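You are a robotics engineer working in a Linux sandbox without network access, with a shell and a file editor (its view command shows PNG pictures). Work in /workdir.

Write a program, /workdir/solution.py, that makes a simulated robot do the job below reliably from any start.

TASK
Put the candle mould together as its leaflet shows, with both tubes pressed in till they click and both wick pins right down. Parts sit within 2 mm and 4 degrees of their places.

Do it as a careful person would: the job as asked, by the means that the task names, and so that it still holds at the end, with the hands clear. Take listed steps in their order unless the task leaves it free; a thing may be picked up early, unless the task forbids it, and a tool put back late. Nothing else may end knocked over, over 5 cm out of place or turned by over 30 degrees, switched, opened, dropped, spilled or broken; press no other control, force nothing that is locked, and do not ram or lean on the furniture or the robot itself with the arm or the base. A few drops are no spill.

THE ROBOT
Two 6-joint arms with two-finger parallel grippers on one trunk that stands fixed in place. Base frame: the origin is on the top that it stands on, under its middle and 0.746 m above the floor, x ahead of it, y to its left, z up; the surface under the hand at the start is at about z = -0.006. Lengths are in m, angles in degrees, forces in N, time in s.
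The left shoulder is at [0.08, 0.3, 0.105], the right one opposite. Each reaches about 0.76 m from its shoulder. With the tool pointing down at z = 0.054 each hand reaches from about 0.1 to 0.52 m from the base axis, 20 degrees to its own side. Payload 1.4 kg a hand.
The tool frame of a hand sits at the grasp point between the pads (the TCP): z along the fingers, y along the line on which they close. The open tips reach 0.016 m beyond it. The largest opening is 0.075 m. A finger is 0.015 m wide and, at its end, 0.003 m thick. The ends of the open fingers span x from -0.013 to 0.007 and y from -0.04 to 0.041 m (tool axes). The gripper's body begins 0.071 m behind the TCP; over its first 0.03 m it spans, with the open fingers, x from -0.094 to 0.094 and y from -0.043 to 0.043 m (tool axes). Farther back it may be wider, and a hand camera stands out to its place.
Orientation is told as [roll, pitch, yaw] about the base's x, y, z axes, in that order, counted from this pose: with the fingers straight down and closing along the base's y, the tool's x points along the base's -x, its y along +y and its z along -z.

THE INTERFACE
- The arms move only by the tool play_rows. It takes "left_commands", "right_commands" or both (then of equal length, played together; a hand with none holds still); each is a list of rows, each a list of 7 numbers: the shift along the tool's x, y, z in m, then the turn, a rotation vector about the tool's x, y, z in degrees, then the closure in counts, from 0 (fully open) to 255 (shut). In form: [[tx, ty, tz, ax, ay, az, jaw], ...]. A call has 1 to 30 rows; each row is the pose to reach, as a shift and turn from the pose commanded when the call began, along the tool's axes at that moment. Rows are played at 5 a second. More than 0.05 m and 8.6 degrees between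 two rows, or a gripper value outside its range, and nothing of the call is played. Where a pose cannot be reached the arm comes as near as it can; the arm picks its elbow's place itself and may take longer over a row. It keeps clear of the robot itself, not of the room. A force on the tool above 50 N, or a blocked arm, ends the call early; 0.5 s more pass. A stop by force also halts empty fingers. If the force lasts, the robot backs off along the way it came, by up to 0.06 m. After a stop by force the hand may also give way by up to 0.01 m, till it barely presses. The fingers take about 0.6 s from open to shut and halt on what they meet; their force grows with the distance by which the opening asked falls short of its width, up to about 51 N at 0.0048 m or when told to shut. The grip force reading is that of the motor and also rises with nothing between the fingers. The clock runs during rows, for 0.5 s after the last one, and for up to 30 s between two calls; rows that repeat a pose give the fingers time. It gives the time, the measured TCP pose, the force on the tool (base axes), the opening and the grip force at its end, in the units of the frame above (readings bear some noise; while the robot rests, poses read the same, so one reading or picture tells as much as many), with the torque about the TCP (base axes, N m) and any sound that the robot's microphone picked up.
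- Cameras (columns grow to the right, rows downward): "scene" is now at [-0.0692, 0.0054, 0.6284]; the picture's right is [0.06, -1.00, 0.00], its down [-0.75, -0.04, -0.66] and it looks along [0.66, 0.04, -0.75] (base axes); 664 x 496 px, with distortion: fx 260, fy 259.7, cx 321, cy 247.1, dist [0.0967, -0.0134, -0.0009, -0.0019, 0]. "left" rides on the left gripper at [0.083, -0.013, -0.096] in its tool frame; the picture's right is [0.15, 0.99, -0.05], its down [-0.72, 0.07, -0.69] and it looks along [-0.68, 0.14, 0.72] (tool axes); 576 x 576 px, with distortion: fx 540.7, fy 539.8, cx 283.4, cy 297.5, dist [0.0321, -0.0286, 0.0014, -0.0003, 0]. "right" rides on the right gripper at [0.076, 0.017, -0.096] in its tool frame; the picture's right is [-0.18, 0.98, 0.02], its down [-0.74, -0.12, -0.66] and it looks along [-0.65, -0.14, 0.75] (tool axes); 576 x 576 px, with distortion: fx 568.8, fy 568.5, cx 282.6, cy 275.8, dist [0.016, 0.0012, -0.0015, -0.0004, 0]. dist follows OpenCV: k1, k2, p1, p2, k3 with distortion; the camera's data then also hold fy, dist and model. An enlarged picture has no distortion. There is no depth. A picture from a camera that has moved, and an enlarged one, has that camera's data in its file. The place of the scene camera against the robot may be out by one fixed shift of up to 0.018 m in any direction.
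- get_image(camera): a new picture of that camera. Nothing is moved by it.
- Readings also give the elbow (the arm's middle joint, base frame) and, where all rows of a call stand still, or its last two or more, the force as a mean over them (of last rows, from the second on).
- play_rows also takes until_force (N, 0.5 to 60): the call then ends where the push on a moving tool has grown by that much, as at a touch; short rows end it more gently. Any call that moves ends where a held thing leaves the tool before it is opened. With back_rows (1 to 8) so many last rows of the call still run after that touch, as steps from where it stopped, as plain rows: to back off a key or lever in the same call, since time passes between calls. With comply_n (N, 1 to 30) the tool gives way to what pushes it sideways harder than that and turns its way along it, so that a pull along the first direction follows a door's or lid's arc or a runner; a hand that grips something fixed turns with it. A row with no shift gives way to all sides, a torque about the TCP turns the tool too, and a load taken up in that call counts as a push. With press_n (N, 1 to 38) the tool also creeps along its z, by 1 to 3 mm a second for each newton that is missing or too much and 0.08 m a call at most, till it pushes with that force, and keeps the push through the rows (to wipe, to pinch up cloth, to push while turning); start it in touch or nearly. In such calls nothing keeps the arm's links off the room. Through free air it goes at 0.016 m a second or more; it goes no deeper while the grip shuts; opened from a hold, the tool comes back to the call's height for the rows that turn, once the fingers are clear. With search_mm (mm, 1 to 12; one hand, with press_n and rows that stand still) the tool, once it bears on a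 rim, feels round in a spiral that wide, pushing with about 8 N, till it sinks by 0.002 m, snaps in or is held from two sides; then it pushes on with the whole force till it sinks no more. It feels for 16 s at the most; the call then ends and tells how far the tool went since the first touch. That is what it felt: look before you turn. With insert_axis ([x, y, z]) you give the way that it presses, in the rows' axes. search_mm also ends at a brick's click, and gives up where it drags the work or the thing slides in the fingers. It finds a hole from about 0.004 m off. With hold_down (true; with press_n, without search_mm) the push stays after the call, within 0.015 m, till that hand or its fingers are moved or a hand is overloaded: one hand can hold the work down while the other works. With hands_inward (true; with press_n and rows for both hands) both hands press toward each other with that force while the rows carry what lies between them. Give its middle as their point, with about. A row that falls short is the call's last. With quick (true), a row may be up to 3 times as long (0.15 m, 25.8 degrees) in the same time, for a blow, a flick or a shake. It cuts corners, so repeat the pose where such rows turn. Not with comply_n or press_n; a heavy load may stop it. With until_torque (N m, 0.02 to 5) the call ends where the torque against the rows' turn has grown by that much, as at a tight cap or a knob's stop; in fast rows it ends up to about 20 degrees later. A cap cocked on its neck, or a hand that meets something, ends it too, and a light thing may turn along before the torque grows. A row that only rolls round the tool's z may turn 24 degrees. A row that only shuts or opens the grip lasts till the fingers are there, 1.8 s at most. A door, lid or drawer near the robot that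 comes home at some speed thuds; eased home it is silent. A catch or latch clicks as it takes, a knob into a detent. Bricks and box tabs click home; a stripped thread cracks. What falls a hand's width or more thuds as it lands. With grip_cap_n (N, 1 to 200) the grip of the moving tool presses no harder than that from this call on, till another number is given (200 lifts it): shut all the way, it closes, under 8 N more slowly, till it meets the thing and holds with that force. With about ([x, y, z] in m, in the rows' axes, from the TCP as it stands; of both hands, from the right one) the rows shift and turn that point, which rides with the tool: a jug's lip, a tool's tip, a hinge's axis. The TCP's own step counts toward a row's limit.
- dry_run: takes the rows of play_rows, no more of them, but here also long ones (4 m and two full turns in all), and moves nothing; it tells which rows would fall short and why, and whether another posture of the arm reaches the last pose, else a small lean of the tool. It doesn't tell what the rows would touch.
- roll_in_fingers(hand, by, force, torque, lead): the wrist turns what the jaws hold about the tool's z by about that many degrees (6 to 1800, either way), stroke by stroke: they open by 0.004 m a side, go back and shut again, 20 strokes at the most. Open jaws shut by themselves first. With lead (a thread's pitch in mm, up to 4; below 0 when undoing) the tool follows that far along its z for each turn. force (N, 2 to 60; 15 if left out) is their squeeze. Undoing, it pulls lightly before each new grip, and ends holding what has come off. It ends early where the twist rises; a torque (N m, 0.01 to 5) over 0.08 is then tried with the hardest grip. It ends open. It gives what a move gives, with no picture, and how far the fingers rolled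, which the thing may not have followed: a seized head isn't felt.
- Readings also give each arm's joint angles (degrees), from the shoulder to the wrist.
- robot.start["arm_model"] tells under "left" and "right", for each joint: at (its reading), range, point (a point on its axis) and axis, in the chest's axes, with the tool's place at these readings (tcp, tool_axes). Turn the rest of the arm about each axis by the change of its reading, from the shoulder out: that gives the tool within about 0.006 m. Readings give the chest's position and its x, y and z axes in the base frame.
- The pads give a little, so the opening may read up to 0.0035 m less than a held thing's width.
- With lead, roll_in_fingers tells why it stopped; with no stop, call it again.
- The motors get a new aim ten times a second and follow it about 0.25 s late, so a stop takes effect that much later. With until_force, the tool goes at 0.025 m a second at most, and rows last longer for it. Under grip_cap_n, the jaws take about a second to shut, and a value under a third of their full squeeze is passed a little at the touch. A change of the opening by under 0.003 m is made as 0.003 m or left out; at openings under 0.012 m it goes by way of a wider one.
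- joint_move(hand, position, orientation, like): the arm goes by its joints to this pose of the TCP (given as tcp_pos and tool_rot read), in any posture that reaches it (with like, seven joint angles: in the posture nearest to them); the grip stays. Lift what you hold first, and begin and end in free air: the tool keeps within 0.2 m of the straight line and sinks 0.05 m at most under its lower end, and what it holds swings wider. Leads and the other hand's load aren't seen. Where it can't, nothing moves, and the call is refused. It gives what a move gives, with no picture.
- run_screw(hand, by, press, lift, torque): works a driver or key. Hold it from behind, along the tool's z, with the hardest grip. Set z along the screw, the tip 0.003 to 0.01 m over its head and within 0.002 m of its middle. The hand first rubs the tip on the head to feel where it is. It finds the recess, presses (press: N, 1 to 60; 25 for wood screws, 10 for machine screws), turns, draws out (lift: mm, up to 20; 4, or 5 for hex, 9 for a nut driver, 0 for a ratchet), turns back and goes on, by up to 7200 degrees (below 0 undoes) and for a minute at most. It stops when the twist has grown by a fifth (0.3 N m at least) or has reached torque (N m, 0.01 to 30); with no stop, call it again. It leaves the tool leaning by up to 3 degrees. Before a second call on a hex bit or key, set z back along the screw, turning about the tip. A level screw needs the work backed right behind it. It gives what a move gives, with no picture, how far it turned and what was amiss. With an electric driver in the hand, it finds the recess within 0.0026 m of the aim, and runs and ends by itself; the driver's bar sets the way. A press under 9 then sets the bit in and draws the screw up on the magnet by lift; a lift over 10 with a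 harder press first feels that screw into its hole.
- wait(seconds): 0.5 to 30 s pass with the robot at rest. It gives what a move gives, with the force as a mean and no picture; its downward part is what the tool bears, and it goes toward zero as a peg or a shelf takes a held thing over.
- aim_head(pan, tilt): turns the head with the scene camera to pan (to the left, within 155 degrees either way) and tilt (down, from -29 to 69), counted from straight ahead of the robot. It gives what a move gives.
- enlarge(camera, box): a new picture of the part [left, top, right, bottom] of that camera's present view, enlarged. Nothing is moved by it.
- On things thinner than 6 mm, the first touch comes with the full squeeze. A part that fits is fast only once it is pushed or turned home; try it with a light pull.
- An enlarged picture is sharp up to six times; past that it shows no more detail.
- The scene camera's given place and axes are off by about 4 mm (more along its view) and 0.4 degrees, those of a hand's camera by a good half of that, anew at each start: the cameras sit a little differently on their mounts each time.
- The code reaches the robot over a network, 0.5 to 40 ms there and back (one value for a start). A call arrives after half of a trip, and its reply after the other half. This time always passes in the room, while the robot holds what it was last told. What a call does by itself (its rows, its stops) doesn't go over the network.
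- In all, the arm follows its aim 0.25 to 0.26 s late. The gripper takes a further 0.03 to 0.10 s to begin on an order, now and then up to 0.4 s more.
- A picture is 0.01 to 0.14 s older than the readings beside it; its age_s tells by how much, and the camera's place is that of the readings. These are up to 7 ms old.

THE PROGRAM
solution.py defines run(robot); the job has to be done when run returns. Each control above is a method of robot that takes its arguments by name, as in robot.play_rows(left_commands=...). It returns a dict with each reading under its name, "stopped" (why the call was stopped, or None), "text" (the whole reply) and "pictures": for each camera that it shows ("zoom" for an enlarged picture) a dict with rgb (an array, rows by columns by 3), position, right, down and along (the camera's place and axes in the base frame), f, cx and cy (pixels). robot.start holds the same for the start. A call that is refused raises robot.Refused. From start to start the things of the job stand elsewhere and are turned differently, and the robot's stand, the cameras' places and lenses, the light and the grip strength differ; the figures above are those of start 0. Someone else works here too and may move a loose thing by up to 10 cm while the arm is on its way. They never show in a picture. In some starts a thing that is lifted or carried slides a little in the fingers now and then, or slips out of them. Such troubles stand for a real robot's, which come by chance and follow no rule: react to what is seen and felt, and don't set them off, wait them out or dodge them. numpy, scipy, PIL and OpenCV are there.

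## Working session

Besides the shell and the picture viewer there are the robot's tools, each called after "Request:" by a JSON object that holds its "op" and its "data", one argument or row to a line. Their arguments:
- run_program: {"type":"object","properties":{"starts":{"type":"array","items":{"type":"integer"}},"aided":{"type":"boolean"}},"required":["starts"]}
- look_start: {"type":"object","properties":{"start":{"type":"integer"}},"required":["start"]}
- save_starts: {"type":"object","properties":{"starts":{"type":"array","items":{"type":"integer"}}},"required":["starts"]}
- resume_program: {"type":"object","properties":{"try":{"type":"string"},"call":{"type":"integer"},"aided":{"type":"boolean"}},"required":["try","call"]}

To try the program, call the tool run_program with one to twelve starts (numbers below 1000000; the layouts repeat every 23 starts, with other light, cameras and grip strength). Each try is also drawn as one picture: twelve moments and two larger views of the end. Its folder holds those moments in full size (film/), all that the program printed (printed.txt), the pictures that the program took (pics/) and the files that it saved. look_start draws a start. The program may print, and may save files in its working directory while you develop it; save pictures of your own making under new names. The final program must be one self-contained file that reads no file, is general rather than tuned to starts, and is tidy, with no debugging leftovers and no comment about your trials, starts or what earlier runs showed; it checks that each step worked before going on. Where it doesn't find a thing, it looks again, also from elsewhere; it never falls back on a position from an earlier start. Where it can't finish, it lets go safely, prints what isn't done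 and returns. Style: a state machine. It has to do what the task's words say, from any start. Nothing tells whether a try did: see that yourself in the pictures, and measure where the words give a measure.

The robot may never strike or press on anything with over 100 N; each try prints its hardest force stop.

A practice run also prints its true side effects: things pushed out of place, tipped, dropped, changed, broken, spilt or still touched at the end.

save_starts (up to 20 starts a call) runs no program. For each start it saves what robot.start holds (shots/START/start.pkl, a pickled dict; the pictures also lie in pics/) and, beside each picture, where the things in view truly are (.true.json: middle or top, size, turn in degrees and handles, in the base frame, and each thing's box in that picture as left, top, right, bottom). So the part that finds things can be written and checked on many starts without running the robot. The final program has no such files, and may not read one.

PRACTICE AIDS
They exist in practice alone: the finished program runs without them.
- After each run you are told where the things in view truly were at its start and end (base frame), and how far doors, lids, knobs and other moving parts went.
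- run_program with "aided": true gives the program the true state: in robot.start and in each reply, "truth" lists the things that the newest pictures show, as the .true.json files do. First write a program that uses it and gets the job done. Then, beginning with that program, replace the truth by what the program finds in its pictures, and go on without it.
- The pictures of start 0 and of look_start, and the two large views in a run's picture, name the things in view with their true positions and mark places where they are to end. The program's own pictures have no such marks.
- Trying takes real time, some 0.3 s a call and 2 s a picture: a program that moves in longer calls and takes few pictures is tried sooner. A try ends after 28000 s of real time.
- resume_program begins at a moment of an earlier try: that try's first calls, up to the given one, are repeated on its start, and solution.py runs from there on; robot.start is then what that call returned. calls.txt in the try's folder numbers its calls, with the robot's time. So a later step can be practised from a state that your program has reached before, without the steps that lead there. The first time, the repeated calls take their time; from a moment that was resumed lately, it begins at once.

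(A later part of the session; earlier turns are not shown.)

```bash
cd /workdir && cat build.sh && wc -l src/*.py
```

```text
#!/bin/bash
# usage: build.sh [extra files appended]  (dev build with tracing);  build.sh final
cd /workdir
SRC="src/a_geom.py src/b_shape.py src/b2_models.py src/c_vision.py src/d_arm.py $(ls src/e_*.py src/f_*.py src/g_*.py 2>/dev/null)"
if [ "$1" = final ]; then cat $SRC | grep -v '^ *trace(' > solution.py
else cat $SRC src/dev_draw.py src/dev_trace.py "$@" > solution.py; fi
python3 -c "import ast;ast.parse(open('solution.py').read())"
    95 src/a_geom.py
   135 src/b2_models.py
    84 src/b_shape.py
   398 src/c_vision.py
   297 src/d_arm.py
    20 src/dev_draw.py
    43 src/dev_models.py
    36 src/dev_trace.py
   264 src/dev_vision_old.py
   262 src/e_bench.py
   253 src/f_plan.py
   521 src/g_job.py
    36 src/kin0.py
  2444 total
```

```bash
cd /workdir && cat src/g_job.py
```

```text
# --------------------------------------------------------------------------
# The job
# --------------------------------------------------------------------------

PAN_LEVEL = FOOT_TOP + COLLAR_TOP
BRIDGE_LEVEL = PAN_LEVEL + NOTCH - BRIDGE_UNDERSIDE
PIN_LEVEL = BRIDGE_LEVEL + BRIDGE_TOP - KNOB

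# The leaflet's order: each kind of part, with its seats in the foot's axes.
LEAFLET = {"tube": [(-PITCH, 0, FOOT_TOP), (PITCH, 0, FOOT_TOP)],
           "pan": [(0, 0, PAN_LEVEL)],
           "bridge": [(0, 0, BRIDGE_LEVEL)],
           "pin": [(-PITCH, 0, PIN_LEVEL), (PITCH, 0, PIN_LEVEL)]}

# Of a part against its seat. aside: its largest level offset where it meets the seat;
# rise: its height over home; angle: its turn
Misfit = collections.namedtuple("Misfit", "aside rise angle")


class Job:
    """A state machine. Each state is a method that gives the next state.

    prepare, calibrate; then for each part survey, choose, approach, grasp, lift, carry, align,
    enter, lower or slide, press, centre, release, inspect; at last finish. A setback leads
    through recover back to survey, a lost part to seek, and an awkward grip to set_down."""

    PATIENCE = 12           # setbacks in a row, with no part added

    def __init__(self, robot):
        self.link = Link(robot)
        self.arms = [Arm(self.link, side) for side in ("left", "right")]
        self.bench = Bench(self.link, self.arms)
        self.planner = Planner(self.bench)
        self.seated, self.clicked = {}, []
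        self.arm = self.part = self.place = self.hold = self.grip = None
        self.viewers, self.engaged = [], False
        self.setbacks = self.most_built = 0

    def run(self):
        after_setback = {self.prepare: self.prepare, self.calibrate: self.prepare,
                         self.survey: self.survey, self.seek: self.survey,
                         self.choose: self.survey, self.recover: self.survey}
        state = self.prepare
        while state:
            trace("==", state.__name__)
            try:
                state = state()
            except Setback as setback:
                print(f"Setback in {state.__name__}: {setback}")
                trace("SETBACK", setback)
                self.setbacks += 1
                state = after_setback.get(state, self.recover)
                if self.setbacks > self.PATIENCE:
                    state = self.give_up

    # What is done

    def built(self):
        return {place: part for place, part in self.seated.items()
                if part in self.bench.foot.riders}

    def undone(self):
        """The empty seats, by kind, in the leaflet's order."""
        empty = {kind: [place for place in places if place not in self.built()]
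                 for kind, places in LEAFLET.items()}
        return [(kind, places) for kind, places in empty.items() if places]

    # The part against its seat

    def seat(self, place):
        foot = self.bench.foot
        return pose(foot.T[:3, :3], foot.point(place))

    def home(self, part, place):
        """The pose in a seat that is most like the part's present one. A pin makes for the hole
        in the bridge until it is in, and then for the middle of its tube."""
        seat = self.seat(place)
        if part.kind == "pin":
            bridge = self.seated[LEAFLET["bridge"][0]]
            holes = bridge.point([(-PITCH, 0, BRIDGE_TOP), (PITCH, 0, BRIDGE_TOP)])
            hole = min(holes, key=lambda p: length(p - seat[:3, 3]))
            seat[2, 3] = hole[2] - KNOB * part.size
            if part.T[2, 3] > hole[2] - 12:
                seat[:2, 3] = hole[:2]
        if part.kind in ROUND:
            return pose(turn(swing(part.T[:3, 2], Z)) @ part.T[:3, :3], seat[:3, 3])
        return min(likenesses(part.kind, seat), key=lambda T: apart(T, part.T)[1])

    def meeting(self, part, place):
        """The points of a part that matter most for going into its seat."""
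        if part.kind not in ROUND:
            return np.array([-PITCH * X, PITCH * X])
        rise = part.T[2, 3] - self.home(part, place)[2, 3]
        return np.array([Z * max(MOUTH[part.kind] - rise / part.size, 0)])

    def offsets(self, part, place):
        points = self.meeting(part, place)
        return flat(part.point(points) - part.at(self.home(part, place)).point(points))

    def misfit(self, part=None, place=None):
        part, place = part or self.part, place or self.place
        home, aside = self.home(part, place), max(map(length, self.offsets(part, place)))
        return Misfit(aside, part.T[2, 3] - home[2, 3], apart(home, part.T)[1])

    def entered(self, part=None, place=None):
        """Whether a part is past the mouth of its seat."""
        part, misfit = part or self.part, self.misfit(part, place)
        return (misfit.aside < 4 and misfit.angle < 9
                and misfit.rise < MOUTH[part.kind] * part.size - 3)

    def sits(self, part, place):
        aside, rise, angle = self.misfit(part, place)
        return aside < 1.8 and rise < (0.6 if part.kind == "pin" else 1.7) and angle < 3

    # Looking and feeling

    def measure(self, reach=0):
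        """The part's misfit, from new pictures."""
        part = self.part
        if self.arm.held:
            self.check_grip()
        part.T = shifted(part.T, Z * max(-self.misfit().rise, 0))
        sunk_pin = part.kind == "pin" and part.T[2, 3] < 40
        trace("      expect", *self.misfit())
        for wide, twist in ((reach, 0.3 if sunk_pin else 4), (16, 12)):
            if self.bench.track(part, self.viewers, wide, twist):
                trace("   misfit", part.kind, self.offsets(part, self.place).mean(0)[:2], self.misfit().rise, turn_of(part.T @ inverse(self.home(part, self.place))), "F", self.arm.read("ft_force"))
                return self.misfit()
        raise Setback(f"the {part.kind} isn't seen at the mould")

    def sight(self, part, leeway, reach, twist=4, swings=(0,)):
        """Corrects a part's pose by the working hand's own camera; gives how far it was off.
        The swings are turns between the pads, which it tries till one fits well."""
        view, start, tool = self.arm.view(), part.T, self.arm.tool()
        others = [body for body in self.bench.things() if body is not self.part]
        best, found = SEEN, None
        for angle in swings:
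            part.T = turned(start, tool[:3, 1] * angle, apply(tool, PINCH))
            support = Fit([(view, part)], {part: leeway}, others).acquire(reach, twist, 0.03)
            trace("sight", support, angle, apart(part.T, start), views=[view], bodies=[part], others=others)
            if support > best:
                best, found = support + 0.05, part.T
            if support > SEEN + 0.12:
                break
        part.T = start if found is None else found
        if found is None:
            raise Setback(f"the {self.arm.side} hand doesn't see the {part.kind}")
        return length(apply((found - start) @ self.grip, PINCH))

    def sight_held(self):
        self.check_grip()
        self.sight(self.part, (4, 5), 12, 8, (0, -14, 14, -28, 28))

    def gripping(self):
        width = self.hold.width * self.part.size
        return 0.75 * width - 1 < self.arm.opening() < width + 3

    def check_grip(self):
        if not self.gripping():
            raise Setback(f"the {self.part.kind} isn't between the fingers")

    # Moves that several states share

    def held_by(self):
        """The tool's pose on the part, as it really is."""
        return inverse(self.part.T) @ self.arm.tool()

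    def over_seat(self, rise):
        """The tool's pose with the held part at a height over its seat."""
        T = shifted(self.home(self.part, self.place), Z * rise)
        return self.arm.tool(self.arm.reaching(T @ self.held_by(), T[:3, 3]))

    def steer(self, rise, nudges=3):
        """Moves the held part to a height over its seat."""
        arm, part, goal = self.arm, self.part, self.over_seat(rise)
        if np.greater(apart(goal, arm.tool()), (5, 2)).any() or not nudges:
            arm.glide(goal, stride=4)
        point = apply(inverse(arm.tool()), part.point(self.meeting(part, self.place).mean(0)))
        weights = np.array([1, 1, 0.4, 0.7, 0.7, 0.2 if part.kind in ROUND else 0.9])
        for _ in range(nudges):
            if not arm.nudge(goal, point, weights):
                break

    def post_watcher(self):
        """Brings the free hand's camera to where it sees the part meet its seat."""
        home = self.home(self.part, self.place)
        post = self.planner.post(Plan(0, self.arm, self.part, self.held_by(), home))
        self.viewers = [self.arm]
        trace("post", post)
        if post is not None:
            watcher = self.planner.other(self.arm)
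            self.planner.tried.append(watcher.tool(post))
            self.planner.travel(watcher, post)
            self.viewers.append(watcher)

    def clear_of_part(self, tool):
        """How far the tool has to rise from this pose till the fingertips are over the part."""
        return max(self.part.corners()[:, 2].max() - apply(tool, PINCH)[2] + 8, -2)

    def let_go(self):
        arm = self.arm
        arm.ease_off()
        arm.open_to(max(self.hold.loose, arm.opening()))
        arm.glide(shifted(arm.tool(), Z * (self.clear_of_part(arm.tool()) + 20)))
        arm.open_to(arm.WIDEST if self.engaged else arm.opening())

    def park(self):
        for arm in sorted(self.arms, key=lambda arm: arm is self.arm):
            self.planner.park(arm)
            if not arm.held and arm.jaw:
                arm.open_to(arm.WIDEST)

    # States

    def prepare(self):
        for arm in self.arms:
            arm.find_mount(self.link.start["pictures"][arm.side])
            if np.abs(arm.joints() - arm.home).max() < 20:
                raised = pose(aimed(0, 30), flat(arm.pivots[0]) + (240, 0, 240))
                arm.follow([arm.posture(raised)[0], arm.parked()], 38)
        self.park()
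        self.bench.first_look()
        self.bench.survey()
        return self.calibrate

    def calibrate(self):
        """Shows the bench to each hand's camera from several sides."""
        bench, sightings = self.bench, []
        for arm in self.arms:
            for q in self.planner.tour(arm, 4 + self.setbacks):
                with contextlib.suppress(Setback):
                    self.planner.travel(arm, q, margin=45)
                    view = arm.view()
                    fit = Fit([(view, part) for part in bench.parts], {view.carrier: (10, 3)},
                              bench.things())
                    if fit.acquire(55, 7, 0.07, 3) > SEEN:
                        sightings.append((arm, arm.joints(), view))
                    trace("tour", np.array(list(fit.support.values())), sum(fit.count.values()), fit.drift(), views=[view], bodies=bench.parts, others=fit.others)
            self.planner.travel(arm, arm.parked(), margin=45)
            if sum(sighting[0] is arm for sighting in sightings) < 3:
                raise Setback(f"the {arm.side} hand doesn't see enough of the bench")
        bench.calibrate(sightings)
        return self.survey

    def survey(self):
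        self.park()
        self.bench.survey()
        if self.arm and self.arm.held:
            return self.carry
        if not self.undone():
            return self.finish
        kind, _ = self.undone()[0]
        return self.choose if any(part.kind == kind for part in self.bench.loose()) else self.seek

    def seek(self):
        """Goes over the table with the hands' cameras for a part that the head doesn't see."""
        bench, (kind, _) = self.bench, self.undone()[0]
        middles = itertools.product(*(np.arange(a + 80, b, 165) for a, b in zip(*TABLE)))
        for middle in sorted(map(np.array, middles), key=lambda m: length(m - bench.foot.T[:2, 3])):
            patch = np.array(list(itertools.product(*(middle[:, None] + (-50, 0, 50)), [20])))
            for arm in sorted(self.arms, key=lambda arm: -arm.radius(pose(p=patch.mean(0)))):
                post = self.planner.lookout(arm, patch, [])
                if post is None:
                    continue
                self.planner.park(self.planner.other(arm))
                self.planner.tried.append(arm.tool(post))
                self.planner.travel(arm, post)
                if bench.find(kind, Search(arm.view(), middle - 95, middle + 95), arm.view):
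                    self.park()
                    return self.choose
                break
        self.setbacks += 3
        raise Setback(f"no {kind} is in sight")

    def choose(self):
        """Picks the next part, its seat, and the arm and grip for it."""
        planner, (kind, places) = self.planner, self.undone()[0]
        parts = [part for part in self.bench.loose() if part.kind == kind]
        parts = [part for part in parts if not lies(part)] or parts
        pairs = list(itertools.product(parts, places))
        stuck = [pair for pair in pairs if kind in PUSHING and self.entered(*pair)][:1]
        self.engaged, holds = bool(stuck), RAISING if lies(parts[0]) else TAKING
        if stuck and (kind == "tube" or 0.5 < self.misfit(*stuck[0]).rise < 10):
            holds = PUSHING
        self.hold = holds.get(kind, TAKING[kind])

        def placing(place):
            if stuck:
                return lambda arm, part, grip: (0, self.home(part, place))
            return functools.partial(planner.seating, seat=self.seat(place))

        options = sorted(((plan, place) for part, place in stuck or pairs
                          for plan in planner.plans(part, self.hold, placing(place))),
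                         key=lambda option: option[0].cost)
        if options:
            watched = (option for option in options if planner.post(option[0]) is not None)
            plan, self.place = next(watched, options[0])
        else:
            plans = [plan for part in parts if not stuck
                     for plan in planner.plans(part, self.hold, planner.resting)]
            if not plans:
                raise Setback(f"no {kind} can be taken")
            plan, self.place = cheapest(plans), places[0]
        self.arm, self.part, self.grip = plan.arm, plan.part, plan.grip
        trace("chosen", kind + "!" * len(stuck) + "_" * (not options), self.arm.side, plan.cost, 180 - slant(self.grip), self.place, plan.grip[:3, 3])
        planner.tried.append(self.part.T @ self.grip)
        return self.approach

    def approach(self):
        tool = self.part.T @ self.grip
        over = shifted(tool, Z * (self.clear_of_part(tool) + 22))
        self.arm.open_to(self.hold.wide)
        self.planner.travel(self.arm, self.arm.reaching(over))
        return self.grasp

    def grasp(self):
        """Brings the fingers round the part, guided by the hand's camera, and shuts them."""
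        arm, seen = self.arm, self.part.at(self.part.T)
        leeway = (4, 3 if lies(seen) else 1 if seen.kind == "pin" else (0.5, 0.5, 3))
        clear = self.clear_of_part(seen.T @ self.grip)
        self.sight(seen, leeway, 10)
        arm.glide(shifted(seen.T @ self.grip, Z * (clear + 6)))
        if self.sight(seen, leeway, 5) > 5:
            raise Setback(f"the {seen.kind} has moved")
        arm.glide(seen.T @ self.grip, stride=6)
        for _ in range(6):
            self.sight(seen, leeway, 5)
            off = (seen.T @ self.grip - arm.tool())[:3, 3]
            trace("   off", off @ arm.tool()[:3, :3], turn_of(inverse(arm.tool()) @ seen.T @ self.grip))
            if length(off) < 1.8 and abs(off @ arm.tool()[:3, 1]) < 1:
                break
            if length(off) > 10:
                raise Setback(f"the {arm.side} hand doesn't get to the {seen.kind}")
            arm.nudge(seen.T @ self.grip, PINCH, np.array([1, 1, 1, 0.5, 0.5, 0.5]))
        arm.open_to(0)
        trace("   gripped", arm.opening(), self.hold.width * seen.size, arm.read("gripper_force"))
        self.check_grip()
        if not self.engaged:
            self.part.T, arm.held = seen.T, self.part
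            return self.lift
        self.post_watcher()
        if self.hold in PUSHING.values():
            return self.press
        arm.held = self.part
        return self.slide

    def lift(self):
        arm, part = self.arm, self.part
        in_block = part.kind == "pin" and not lies(part)
        arm.glide(shifted(arm.tool(), part.T[:3, 2] * 52 if in_block else Z * 25))
        self.sight_held()
        self.bench.glance()
        return self.carry

    def carry(self):
        arm, part = self.arm, self.part
        cost, goal = self.planner.seating(arm, part, self.held_by(), self.seat(self.place), 1)
        if cost == np.inf or self.place not in self.undone()[0][1]:
            return self.set_down
        over = shifted(goal, Z * (MOUTH[part.kind] * part.size + 20))
        self.planner.travel(arm, arm.reaching(over @ self.held_by(), over[:3, 3]))
        self.post_watcher()
        return self.align

    def align(self):
        hover = MOUTH[self.part.kind] * self.part.size + 3.5
        for attempt in range(12):
            aside, rise, _ = self.measure(0 if attempt else 12)
            _, angle = apart(self.over_seat(hover), self.arm.tool())
            if aside < 0.8 + 0.05 * attempt and angle < 1.2 and rise < hover + 3:
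                return self.enter
            self.steer(hover)
        raise Setback(f"the {self.part.kind} doesn't come over its seat")

    def enter(self):
        """Lowers the part, without force, till it is past the mouth of its seat."""
        self.link.clicks = 0
        for depth in (7, 9):
            self.steer(MOUTH[self.part.kind] * self.part.size - depth, 0)
            self.engaged = self.entered()
            self.measure(4)
            self.engaged = self.entered()
            if self.engaged:
                return self.slide if self.part.kind == "pin" else self.lower
        raise Setback(f"the {self.part.kind} doesn't enter its seat")

    def lower(self):
        """Lowers the part in the middle of the play that its seat leaves it."""
        tube = self.part.kind == "tube"
        low = 4 if tube else 0.3
        aside, rise, angle = self.misfit()
        for attempt in range(7):
            if rise < low + 2 and aside < 0.6 + 0.08 * attempt and angle < 1.5:
                break
            self.steer(low, 1)
            aside, rise, angle = self.measure(4)
        return self.press if tube else self.release

    def slide(self):
        """Pushes a pin down through the tight hole in the bridge, with just the force it needs."""
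        force = 4
        for stroke in range(30):
            rise = (self.misfit() if stroke % 4 != 3 else self.measure(4)).rise - 7
            if rise < 0:
                return self.press
            self.arm.push(self.arm.reaching(self.over_seat(rise)), self.part.middle(), -Z * force)
            trace("   slide", force, self.arm.read("ft_force"), *self.misfit())
            force = np.clip(force + 0.3 * (self.misfit().rise - rise), 1, 20)
        raise Setback("the pin doesn't slide down")

    def press(self):
        """Pushes a tube till it clicks, or a pin till its knob is down, no harder than needed."""
        arm, part = self.arm, self.part
        home = self.over_seat(0) if arm.held else shifted(arm.tool(), -Z * (self.misfit().rise + 2))
        strongest = 42 if not arm.held else 30 if part.kind == "tube" else 22
        for force in range(6, strongest + 1, 4):
            arm.push(arm.reaching(home), part.middle(), -Z * force)
            trace("   push", force, arm.read("ft_force"), (arm.tool() - home)[:3, 3], turn_of(arm.tool() @ inverse(home)), arm.opening())
            if part.kind == "tube" and (self.link.clicks or force == 42):
                self.clicked.append(part)
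                break
            if arm.tool()[2, 3] < home[2, 3] - 4.5:
                break
            if part.kind == "pin" and force > 6 and self.measure(4).rise < 0:
                return self.centre if arm.held else self.release
        return self.release

    def centre(self):
        """Urges a pin's knob, and with it bridge and pan, to the middle of their play, and presses
        it down again there."""
        arm, force = self.arm, np.zeros(3)
        arm.ease_off()
        start = arm.joints()
        for attempt in range(7):
            if self.measure(4).aside < 0.7 + 0.05 * attempt:
                break
            force -= 0.35 * self.offsets(self.part, self.place)[0].clip(-2, 2)
            arm.push(start, apply(arm.tool(), PINCH), force)
            trace("   urge", force, arm.joints() - start)
        if force.any():
            arm.ease_off()
            arm.push(arm.joints(), self.part.middle(), -Z * 9)
        return self.release

    def release(self):
        self.let_go()
        return self.inspect

    def inspect(self):
        """Checks the new part, and the pin before it, which it may have dragged aside."""
        part, riders = self.part, self.bench.foot.riders
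        self.measure(5)
        trace("RESULT", part.kind, *self.misfit())
        if part.kind == "tube" and part not in self.clicked:
            raise Setback("the tube hasn't clicked")
        self.seated[self.place] = part
        riders.append(part)
        for place, other in self.built().items():
            if (other is part or other.kind == "pin") and not self.sits(other, place):
                riders.remove(other)
        if len(riders) <= self.most_built:
            raise Setback(f"a {part.kind} doesn't sit right")
        self.most_built, self.setbacks, self.planner.tried = len(riders), 0, []
        return self.survey

    def set_down(self):
        """Puts the held part on the table, so that it can be taken anew."""
        arm, grip = self.arm, self.held_by()
        cost, rest = self.planner.resting(arm, self.part, grip)
        if cost == np.inf:
            raise Setback(f"there is no place to put the {self.part.kind}")
        trace("rest", cost, rest[:3, 3], slant(rest))
        self.planner.travel(arm, arm.reaching(shifted(rest @ grip, Z * 30)))
        self.sight_held()
        arm.glide(rest @ self.held_by(), stride=4)
        self.let_go()
        self.setbacks += 1
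        return self.survey if self.setbacks <= self.PATIENCE else self.give_up

    def recover(self):
        """Frees the working hand. A part that is in its seat stays there."""
        arm, part = self.arm, self.part
        arm.ease_off()
        if arm.held and not self.gripping():
            arm.held = None
            aside, rise, _ = self.misfit()
            if aside > 8:
                self.bench.parts.remove(part)
            elif not self.engaged:
                part.T = shifted(part.T, Z * (MOUTH[part.kind] * part.size - 5 - rise))
        if not arm.held:
            self.let_go()
        elif self.engaged:
            return self.release
        else:
            arm.glide(shifted(arm.tool(), Z * 20))
            self.sight_held()
        return self.survey

    def give_up(self):
        """Leaves the hands empty and clear of the work."""
        if self.arm and self.arm.held and not self.engaged:
            with contextlib.suppress(Setback):
                self.set_down()
        for step in ([self.let_go] if self.arm else []) + [self.park]:
            with contextlib.suppress(Setback):
                step()
        return self.finish

    def finish(self):
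        trace("FINAL", *[(part.kind, *self.misfit(part, place)) for place, part in self.built().items()])
        for kind, places in self.undone():
            print(f"Not done: {len(places)} of {len(LEAFLET[kind])} {kind} seats still to fill.")
        if not self.undone():
            print("The candle mould is put together.")


def run(robot):
    Job(robot).run()
```

```bash
cd /workdir && cat src/e_bench.py src/f_plan.py
```

```text
# --------------------------------------------------------------------------
# The bench: what stands where
# --------------------------------------------------------------------------

KIT = {"foot": 1, "tube": 2, "block": 1, "pan": 1, "bridge": 1, "pin": 2}
TABLE = ((80, -230), (560, 430))          # the stretch that the hands can work on
SEEN = 0.52                               # the support of a part that is really there

# Leeways
ON_TABLE = ((5, 5, 0.05), (0.02, 0.02, 4))
STANDING_PIN = ((5, 5, 1), (3, 3, 0.02))
FALLEN = ((5, 5, 2), (2, 2, 4))

# Round parts on their sides, with their lower ends ahead.
LYING = {"tube": pose(turn(-Y * 87.7), (45, 0, 18)) @ pose(turn(Z * 180)),
         "pin": pose(turn(-Y * 86.8), (80, 0, 1.6)) @ pose(turn(Z * 180))}


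def rests(kind, size, fallen=False):
    """The ways in which a part may stand, or lie, at the origin."""
    if fallen:
        poses = [pose(turn(Z * yaw)) @ LYING[kind] for yaw in range(0, 360, 3)]
    elif kind == "pin":
        leans = itertools.product((-4, -2, 0, 2, 4), (-2, 2), (0,))
        poses = [pose(turn(lean), Z * 5.5) for lean in leans]
    else:
        poses = [pose(turn(Z * yaw)) for yaw in range(0, 180, 180 if kind == "tube" else 3)]
    return [Body(kind, pose(T[:3, :3], T[:3, 3] * size), SHAPES[kind], size) for T in poses]


def lies(part):
    return slant(part.T) > 45


def leaflets_in(view):
    """The leaflets that stand on the table: large, white, printed, with a long lower edge."""
    hsv = cv2.cvtColor(view.rgb, cv2.COLOR_RGB2HSV)
    white = ((hsv[..., 1] < 64) & (hsv[..., 2] > 165)).astype(np.uint8)
    joined = cv2.morphologyEx(white, cv2.MORPH_CLOSE, np.ones((5, 5)))
    joined = cv2.morphologyEx(joined, cv2.MORPH_OPEN, np.ones((3, 3)))
    for contour in cv2.findContours(joined, cv2.RETR_EXTERNAL, cv2.CHAIN_APPROX_SIMPLE)[0]:
        hull = cv2.approxPolyDP(cv2.convexHull(contour), 2.5, True)[:, 0]
        if len(hull) < 3 or cv2.contourArea(hull) < 4000:
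            continue
        if white[cv2.fillConvexPoly(np.zeros_like(white), hull, 1) > 0].mean() > 0.93:
            continue
        ends = max(zip(hull, np.roll(hull, -1, axis=0)), key=lambda side: side[0][0] - side[1][0])
        right, left = (view.on_level(end, 0) for end in ends)
        T = pose(turn(Z * (bearing(left - right) - 90)), (left + right) / 2)
        if 200 < length(left - right) < 600 and 350 < T[0, 3] < 900 and abs(T[1, 3]) < 600:
            yield Body("leaflet", T, leaflet_shape(length(left - right) + 10))


class Bench:
    """The room's frame is that of the scene camera, with the table at z = 0."""

    def __init__(self, link, arms):
        self.link, self.arms = link, arms
        self.head, self.aims = None, itertools.cycle([(15, 56), (0, 50), (25, 62)])
        self.parts, self.leaflets = [], []
        self.spots = []         # places where parts have stood, so that there is room for one

    def of(self, kind):
        return [part for part in self.parts if part.kind == kind]

    @property
    def foot(self):
        return self.of("foot")[0]

    def loose(self):
        return [part for part in self.parts if part not in self.foot.whole()]

    def missing(self):
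        return [kind for kind, count in KIT.items() for _ in range(count - len(self.of(kind)))]

    def things(self):
        """All that may hide something."""
        return self.parts + [body for arm in self.arms for body in arm.bodies()]

    def view(self, points=None, margin=0.0):
        return self.link.view("scene", self.head, np.eye(4), points, margin)

    def overview(self):
        (x0, y0), (x1, y1) = TABLE
        corners = np.array([(x0 + 20, y0, 0), (x0 + 50, y1 + 20, 0), (x1, y0, 130), (x1, y1, 90)])
        return Search(self.view(corners), *TABLE)

    def rescale(self, factor, cameras=()):
        """Stretches all that the scene camera has seen, which its pictures can't tell apart."""
        under = flat(self.head.T[:3, 3])
        for body in [self.head, *self.parts, *self.leaflets, *cameras]:
            body.T = shifted(body.T, (factor - 1) * (body.T[:3, 3] - under))
            body.size *= factor

    # Finding things

    def first_look(self):
        """Aims the head, and finds the leaflets, the foot and the kit's size."""
        pan, tilt = next(self.aims)
        self.link.call("aim_head", pan=pan, tilt=tilt)
        picture = self.link.call("get_image", camera="scene")["pictures"]["scene"]
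        self.head = Body("head", shifted(camera_pose(picture), Z * 5))
        self.leaflets = list(leaflets_in(View(picture, self.head, np.eye(4))))
        feet = [foot for size in (0.92, 0.96, 1.0, 1.04, 1.08) for foot in rests("foot", size)]
        for foot in itertools.islice(self.overview().best(feet), 4):
            view = self.view(foot.corners(), 15)
            if Fit([(view, foot)], {foot: ((9, 9, 15), ON_TABLE[1])}).acquire(6, 2, 0.03) > SEEN:
                eye = self.head.T[:3, 3]
                stretch = eye[2] / (eye[2] - foot.T[2, 3])
                foot.T = pose(foot.T[:3, :3], eye + stretch * (foot.T[:3, 3] - eye))
                foot.size *= stretch
                self.parts = [foot]
                return
        raise Setback("the mould's foot isn't in sight")

    def confirm(self, part, look=None):
        """Looks closely for a part near its supposed place, and corrects the place. Gives the
        fit, or None if the part isn't there."""
        bodies, before = part.whole(), part.T
        view = (look or self.view)(np.vstack([body.corners() for body in bodies]), 15)
        replaced = self.foot.whole() if part.kind == "foot" else bodies
        others = bodies + [body for body in self.things() if body not in replaced]
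        leeway = FALLEN if lies(part) else STANDING_PIN if part.kind == "pin" else ON_TABLE
        fit = Fit([(view, body) for body in bodies], {part: leeway}, others)
        support = fit.acquire(6, 3)
        trace("confirm", part.kind, support, part.T[:3, 3], slant(part.T), np.array(list(fit.support.values())), list(fit.count.values()), views=[view], bodies=bodies, others=fit.others)
        if lies(part):
            support = min(support, 1.3 * fit.outlines()[0].search(4).least_support())
            trace("   least", support / 1.3)
        if support > SEEN:
            return fit
        part.move(before)
        return None

    def vacant(self, part):
        """Whether nothing known takes up the part's place; only pins may stand in their block."""
        return all(length(part.middle() - other.middle()) > 8
                   and (part.gap(other) > -1 or lies(part) and other.kind in ("foot", "block"))
                   for other in self.parts + self.leaflets
                   if {part.kind, other.kind} != {"pin", "block"})

    def find(self, kind, search, look=None):
        """Adds a part of this kind, if the search shows one that isn't known yet."""
        for fallen in (False, True)[:1 + (kind in LYING)]:
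            likely = filter(self.vacant, search.best(rests(kind, self.foot.size, fallen)))
            for part in itertools.islice(likely, 5):
                if self.confirm(part, look) and self.vacant(part):
                    self.parts.append(part)
                    self.spots.append(flat(part.middle()))
                    return True
        return False

    def find_mould(self):
        """Finds the foot again, and forgets the parts that are no longer on it."""
        foot = self.foot
        fit = self.confirm(foot)
        if not fit:
            turns = [foot.at(rest.T) for rest in rests("foot", foot.size)]
            likely = itertools.islice(self.overview().best(turns), 4)
            foot.move(next(filter(self.confirm, likely), foot).T)
            fit = self.confirm(foot)
        if not fit:
            raise Setback("the mould isn't in sight")
        for part in set(fit.absent()) - {foot}:
            foot.riders.remove(part)

    def survey(self):
        """Checks that all is where it was, and searches for what isn't."""
        self.find_mould()
        for part in self.loose():
            if not any(part is arm.held for arm in self.arms) and not self.confirm(part):
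                self.parts.remove(part)
        if self.missing():
            search = self.overview()
            for kind in self.missing():
                self.find(kind, search)

    def glance(self):
        """Checks in one picture that nothing in plain view has been moved."""
        parts = [part for part in self.parts if not any(part is arm.held for arm in self.arms)]
        view, others = self.view(np.vstack([part.corners() for part in parts]), 5), self.things()
        for part in set(parts) - set(self.foot.riders):
            fit = Fit([(view, part)], {part: ON_TABLE}, others)
            fit.refine((2,))
            fit.place(fit.priors)
            trace("      glance", part.kind, *fit.support.values(), *fit.count.values())
            if fit.absent():
                raise Setback(f"the {part.kind} isn't where it was")

    # Calibration

    def calibrate(self, sightings):
        """Learns each arm's offsets and shift, and the true size of things, from sightings:
        (arm, joint readings, view from its hand)."""
        views = [view for _, _, view in sightings]
        close_ups = [(self.view(part.corners(), 15), part) for part in self.parts]
        leeways = {part: STANDING_PIN if part.kind == "pin" else ON_TABLE for part in self.parts}
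        leeways.update({view.carrier: (6, 3) for view in views})
        leeways[self.head] = ((0.01, 0.01, 5), (0.4, 0.4, 0.001))
        fit = Fit(close_ups + list(itertools.product(views, self.parts)), leeways, self.parts)
        fit.refine()
        trace("bundle", np.mean(list(fit.support.values())), fit.drift()[-6:], views=views, bodies=self.parts, others=self.parts)
        cameras = [Body("camera", view.camera()) for view in views]
        weights = 1 / np.array([1, 1, 1, 0.25, 0.25, 0.25])
        priors = 1 / np.array(2 * [1, 1, 1, 3, 3, 3, 10, 10, 6] + [0.02])
        for tolerance in (1000, 10, 5, 3, 3, 3):
            known = np.concatenate([[*arm.offsets, *(arm.shift - Z * 5)] for arm in self.arms])
            A, b = [np.diag(priors)], [-priors * np.append(known, 0)]
            for (arm, q, _), camera in zip(sightings, cameras):
                seen, model = camera.T @ inverse(arm.mount), arm.tool(q)
                J, i = np.zeros((6, 19)), 9 * self.arms.index(arm)
                J[:, i:i + 9] = np.hstack([arm.forward(q + arm.offsets)[1], np.eye(6, 3)])
                J[:3, 18] = flat(self.head.T[:3, 3]) - camera.T[:3, 3]
                error = weights * [*(seen - model)[:3, 3], *turn_of(seen @ inverse(model))]
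                trust = 1 / np.hypot(1, (length(error) / tolerance) ** 2)
                A.append(trust * weights[:, None] * J)
                b.append(trust * error)
                trace("   residual", length(error)) if tolerance == 3 else 0
            step = np.linalg.lstsq(np.vstack(A), np.concatenate(b), rcond=None)[0]
            for arm, change in zip(self.arms, step[:18].reshape(2, 9)):
                arm.offsets, arm.shift = arm.offsets + change[:6], arm.shift + change[6:]
            self.rescale(1 + step[18], cameras)
        trace("calibrated", self.foot.size, [(arm.offsets, arm.shift) for arm in self.arms], "rms", np.sqrt(np.mean(np.square(b[1:]), 0)) / weights)

    # Measuring at the mould

    def track(self, part, viewers, reach, twist):
        """Measures the mould and a part at it, which may be off by reach mm and twist degrees,
        in pictures from the head and from these arms. Tells whether the part is seen."""
        mould = [body for body in self.foot.whole() if body is not part]
        others = self.things()
        points = np.vstack([body.corners() for body in mould + [part]])
        views, leeways = [self.view(points, 8)], {self.foot: ON_TABLE}
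        pairs = [(views[0], body) for body in mould]
        fit = Fit(pairs, leeways, others)
        if (fit.acquire(8, 3) if reach else fit.refine()) < SEEN - 0.1:
            fit.place(fit.priors)
            raise Setback("the mould isn't where it was")
        for arm in viewers:
            view = arm.view(points, 8)
            fit = Fit([(view, body) for body in mould], {view.carrier: (2, 0.6)}, others)
            support = fit.acquire(8, 1, 0.015, 1 + bool(reach))
            trace("      register", arm.side, support, sum(fit.count.values()), fit.drift())
            if support > SEEN - 0.1 and sum(fit.count.values()) > 80:
                pairs = pairs + fit.pairs
            elif arm.held and len(viewers) == 1:
                fit.place(fit.priors)
            else:
                continue
            views.append(view)
            leeways[view.carrier] = (2, 0.6)
        fit = Fit([(view, part) for view in views], {part: (4, twist)}, others)
        support = fit.acquire(reach, twist) if reach else fit.refine()
        trace("track", part.kind, support, np.array(list(fit.support.values())), list(fit.count.values()), views=views, bodies=mould + [part], others=others)
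        if support < SEEN - 0.1 or len(views) < 2:
            fit.place(fit.priors)
            return False
        leeways.update({body: (0.8, 0.5) for body in mould if body.kind not in ("foot", "tube")})
        Fit(pairs + fit.pairs, {**leeways, part: (2, twist / 2)}, others).refine((2.5, 2))
        return True


# --------------------------------------------------------------------------
# Planning: grips, viewpoints and ways that keep clear of things
# --------------------------------------------------------------------------

# height: of the pinch on the part; width: between the pads; wide, loose: the opening to take it
# and to let it go; tilts: of the fingers; offsets: along the part; shy: how far the tips hold back
Hold = collections.namedtuple("Hold", "height width wide loose tilts offsets shy",
                              defaults=((0,), 0))
PINCH = np.array([1.0, 0.0, 10.0])        # in the tool's axes
TAKING = {"tube": Hold(65, 41.7, 66, 56, (0, 8, 16, 24)),
          "pan": Hold(9.5, 56, 75, 70, (0, 8, 16, 24, -8, -16), (0, -20, 20)),
          "bridge": Hold(9.5, 16, 36, 27, (0, 8, 16, 24, -8, -16), (0, -20, 20)),
          "pin": Hold(111, 14.6, 34, 28, (26, 32, 38, 44, 50))}
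# For a part that has fallen over.
RAISING = {"tube": Hold(52, 36, 62, 54, (48, 54, 75, 90)),
           "pin": Hold(111, 14.6, 34, 28, (56, 64, 72, 90), shy=2.5)}
# For a part that sticks in its seat: the fingertips on a tube's collar, or shut on a pin's knob.
PUSHING = {"tube": Hold(82.5, 35.5, 50, 50, (0, 4, 8, 12)),
           "pin": Hold(130, 0, 0, 0, (0, 8, 16, 24))}
# How far over its seat a part first meets it.
MOUTH = {"tube": 12, "pan": 7, "bridge": 13, "pin": 100}
ROUND = ("tube", "pin")
HEADROOM = 72.0                           # on the way, for whatever else lies on the table

# grip: the tool's pose on the part; goal: the part's pose where it is to be let go
Plan = collections.namedtuple("Plan", "cost arm part grip goal")


def likenesses(kind, T):
    """The poses that look the same as this one."""
    return [T @ pose(turn(Z * spin)) for spin in range(0, 360, 15 if kind in ROUND else 180)]


def cheapest(options):
    return min(options, key=lambda option: option[0], default=(np.inf, None))


class Planner:
    def __init__(self, bench):
        self.bench = bench
        self.tried = []         # the tool poses that were chosen for the part in work

    def other(self, arm):
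        return next(other for other in self.bench.arms if other is not arm)

    def obstacles(self, *ignored):
        bodies = [MAST, *self.bench.parts, *self.bench.leaflets]
        return [body for body in bodies if body not in ignored]

    @staticmethod
    def clearance(bodies, obstacles):
        return min((body.gap(obstacle) for body in bodies for obstacle in obstacles), default=99)

    def hidden(self, points, bodies, eye=None):
        """The share of the points that these bodies hide, from the head if no eye is given."""
        eye = self.bench.head.T[:3, 3] if eye is None else eye
        return float(np.any([body.hides(points, eye) for body in bodies], axis=0).mean())

    def tries(self, T, within):
        return sum(max(apart(T, other)) < within for other in self.tried)

    # Ways

    def ways(self, arm, start, goal):
        """Ways between two postures, the lowest and most direct first."""
        yield [goal]
        ends = [arm.tool(start), arm.tool(goal)]
        top = max(T[2, 3] for T in ends)
        for rise, draw in ((0, 0), (0, 60), (35, 0), (35, 60), (0, 120), (70, 0), (70, 60),
                           (110, 0), (110, 80), (160, 40), (160, 120)):
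            over = [shifted(T, Z * (min(top + rise, 290) - T[2, 3])) for T in ends]
            drawn = [shifted(T, -arm.outward(T[:3, 3]) * min(draw, arm.radius(T) - 190))
                     for T in over]
            way = [arm.leaning(T) for T in [over[0], *drawn[:2 * bool(draw)], over[1]]]
            if all(q is not None for q in way):
                yield way + [goal]

    def travel(self, arm, goal, margin=24.0):
        """Takes an arm to a posture on a way that keeps its headroom over the table and a margin
        from all things; less of either only as far as the way's ends call for it."""
        start, held = arm.joints(), arm.held
        obstacles = self.obstacles(held) + self.other(arm).bodies()
        in_hand = inverse(arm.tool()) @ held.T if held else None
        headroom = HEADROOM if held else 2 * HEADROOM
        margins, slopes = np.transpose([(headroom, 0.7)] + [(margin, 0.15)] * len(obstacles))

        def gaps(q):
            bodies = arm.bodies(q) + ([held.at(arm.tool(q) @ in_hand)] if held else [])
            return np.array([[body.height(), *map(body.gap, obstacles)] for body in bodies])

        ends = [(arm.tool(start), gaps(start)), (arm.tool(goal), np.maximum(gaps(goal), 4))]

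        def lack(way, limit):
            worst = 0.0
            for a, b in zip([start] + way, way):
                shift, angle = apart(arm.tool(a), arm.tool(b))
                for q in np.linspace(a, b, int(max(shift, 2 * angle) / 15) + 2)[1:]:
                    near = [gap - 2 + slopes * apart(arm.tool(q), T)[0] for T, gap in ends]
                    wanted = np.min(near, axis=0).clip(max=margins)
                    worst = max(worst, ((wanted - gaps(q)) / np.maximum(wanted, 4)).max())
                    if worst >= limit:
                        return worst
            return worst

        best, least = None, 0.6
        for way in self.ways(arm, start, goal):
            lacking = lack(way, least)
            if lacking < least:
                best, least = way, lacking - 0.05
            if least < 0.05:
                break
        if best is None:
            raise Setback(f"the {arm.side} arm has no clear way")
        trace("travel", arm.side, len(best), least, [e[1].min() for e in ends], goal)
        arm.follow(best, 22 if held else 35)
        trace("      arrived", arm.joints() - goal, arm.lead())

    def park(self, arm):
        if np.abs(arm.joints() - arm.parked()).max() > 8:
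            self.travel(arm, arm.parked())

    # Viewpoints

    def tour(self, arm, count):
        """Postures as unlike each other as can be, from which a hand sees the kit."""
        middles = np.array([part.middle() for part in self.bench.parts])
        poses = [T for target in np.linspace(self.bench.foot.middle() + Z * 25, middles.mean(0), 3)
                 for T in arm.viewpoints(target, (270, 320, 380))]

        def shows_most(T):
            p = apply(inverse(T @ arm.mount), middles)
            return (np.abs(p[:, :2]).max(1) < 0.5 * p[:, 2]).mean() > 0.55

        poses = [T for T in poses if slant(T) > 138 and T[2, 3] > 135 and shows_most(T)]
        free = [q for q, room in map(arm.posture, poses)
                if room > 5 and self.clearance(arm.bodies(q), self.obstacles()) > 55]
        chosen = [arm.parked()]
        for _ in free[:count]:
            chosen.append(max(free, key=lambda q: min(length((q - c) * (2, 2, 2, 1, 1, 1))
                                                      for c in chosen)))
        return sorted(chosen[1:], key=lambda q: q[5])

    def lookout(self, arm, points, busy):
        """A posture, if there is one, from which a hand sees these points from another side than
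        the head does, and is out of the way of the busy bodies."""
        target, screens = points.mean(0), busy + self.obstacles()
        from_head = unit(flat(self.bench.head.T[:3, 3] - target))
        shown = np.vstack([points, self.bench.foot.balls()[0]])

        @functools.lru_cache(maxsize=None)
        def seeing(*eye):
            return (abs(unit(flat(eye - target)) @ from_head) + length(eye - target) / 300
                    + 3 * self.hidden(points, screens, eye))

        def viewing(T):
            return seeing(*(T @ arm.mount)[:3, 3].round()) - slant(T) / 150 + self.tries(T, 70)

        least, best = np.inf, None
        for T in sorted(arm.viewpoints(target, (220, 270, 330, 400)), key=viewing):
            if viewing(T) >= least:
                break
            q, room = arm.posture(T)
            bodies = arm.bodies(q)
            if (room > 5 and bodies[0].height() > HEADROOM + 25
                    and self.clearance(bodies, busy) > 38
                    and self.clearance(bodies, self.obstacles()) > 28):
                cost = viewing(T) + 4 * self.hidden(shown, bodies)
                least, best = cheapest([(least, best), (cost, q)])
        return best

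    def post(self, plan):
        """A lookout for the free hand on the place where a part meets its seat."""
        arm, part = plan.arm, plan.part
        mouth = MOUTH[part.kind] * part.size
        postures = [arm.leaning(shifted(plan.goal @ plan.grip, Z * rise))
                    for rise in (0, mouth + 20, 60)]
        busy = [body for q in postures if q is not None for body in arm.bodies(q, arm.WIDEST)]
        meeting = part.at(shifted(plan.goal, Z * mouth))
        points = np.vstack([body.balls()[0] for body in self.bench.foot.whole() + [meeting]])
        nearest = np.argsort(np.linalg.norm(points - meeting.T[:3, 3], axis=1))[:180:2]
        return self.lookout(self.other(arm), points[nearest], busy)

    # Grips

    def cost(self, arm, part, at, grip, rise, opening):
        """How awkward it is to hold a part at a pose and this far over it."""
        T = at @ grip
        if T[:3, 0] @ arm.outward(T[:3, 3]) > 0.5 or T[2, 2] > 0 or abs(T[2, 1]) > 0.3:
            return np.inf
        (low, room), (high, high_room) = arm.posture(T), arm.posture(shifted(T, Z * rise))
        room = min(room, high_room)
        if room < 1.5:
            return np.inf
        bodies = arm.bodies(low, opening)
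        swept = bodies + arm.bodies(high, opening) + [arm.hand(shifted(T, Z * 45), opening)]
        gap = self.clearance(swept, self.obstacles(part))
        if gap < 1.5 or bodies[0].height() < 0:
            return np.inf
        wrist = (low - arm.home)[4:]
        return (6 / min(room, 14) + 10 / min(gap, 25) + wrist @ wrist / 100 ** 2 + 4 * abs(T[2, 1])
                + self.hidden(part.at(at).balls()[0], bodies))

    def seating(self, arm, part, grip, seat, sway=6):
        """The least awkward way to bring a part that is held so to its seat: cost and pose. It
        should be able to hover upright there, even if it sways so far between the pads."""
        hover, options = MOUTH[part.kind] * part.size + 7, []
        if part.kind == "tube" and slant(grip) < 145:
            return np.inf, None
        for T in likenesses(part.kind, seat):
            cost = self.cost(arm, part, T, grip, min(hover, 50), TAKING[part.kind].loose)
            over = shifted(T @ grip, Z * hover)
            for angle in (-sway, 0, sway) if cost < np.inf else ():
                cost += np.clip(1 - arm.posture(turned(over, over[:3, 1] * angle))[1] / 3, 0, 5)
            options.append((cost, T))
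        return cheapest(options)

    def resting(self, arm, part, grip):
        """The same for putting it on the table: upright, or else pointing away from the arm.
        A pin that can't be laid flat is set on its tip, as low as it will go."""
        rests = [(0, pose(turn(Z * yaw))) for yaw in range(0, 360, 30) if part.kind != "pin"]
        if part.kind in LYING:
            lying = LYING[part.kind] @ pose(turn(Z * -bearing(grip[:3, 2])))
            for aside, up in itertools.product((-25, 0, 25), (0, 25, 45)[:1 + 2 * (not rests)]):
                T = pose(turn(Z * aside)) @ turned(lying, Y * up)
                rests.append((6 + abs(aside) / 20 + up / 3, pose(T[:3, :3], T[:3, 3] * part.size)))
        options = []
        for spot, (cost, T) in itertools.product(self.bench.spots, rests):
            T = pose(turn(Z * bearing(arm.outward(spot))), spot) @ T
            gap = self.clearance([part.at(T)], self.obstacles(part))
            if gap > 12:
                options.append((cost + 30 / min(gap, 40) + self.cost(arm, part, T, grip, 10, 60), T))
        return cheapest(options)

    def plans(self, part, hold, placing):
        """For each arm, the best way to take a part and to place it as that function would.
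        Ways that are like one that has been tried cost more."""
        for arm in self.bench.arms:
            best = Plan(np.inf, arm, part, None, None)
            for offset, tilt in itertools.product(hold.offsets, hold.tilts):
                grip = (pose(aimed(0, tilt), X * offset + Z * hold.height * part.size)
                        @ pose(p=-PINCH - Z * hold.shy))
                cost, grip = cheapest(
                    (self.cost(arm, part, part.T, spun @ grip, 10, hold.wide)
                     + self.tries(part.T @ spun @ grip, 25), spun @ grip)
                    for spun in likenesses(part.kind, np.eye(4)))
                cost += abs(tilt) / 25 + abs(offset) / 15
                if cost < best.cost:
                    extra, goal = placing(arm, part, grip)
                    best = cheapest([best, Plan(cost + extra, arm, part, grip, goal)])
            if best.cost < np.inf:
                yield best
```

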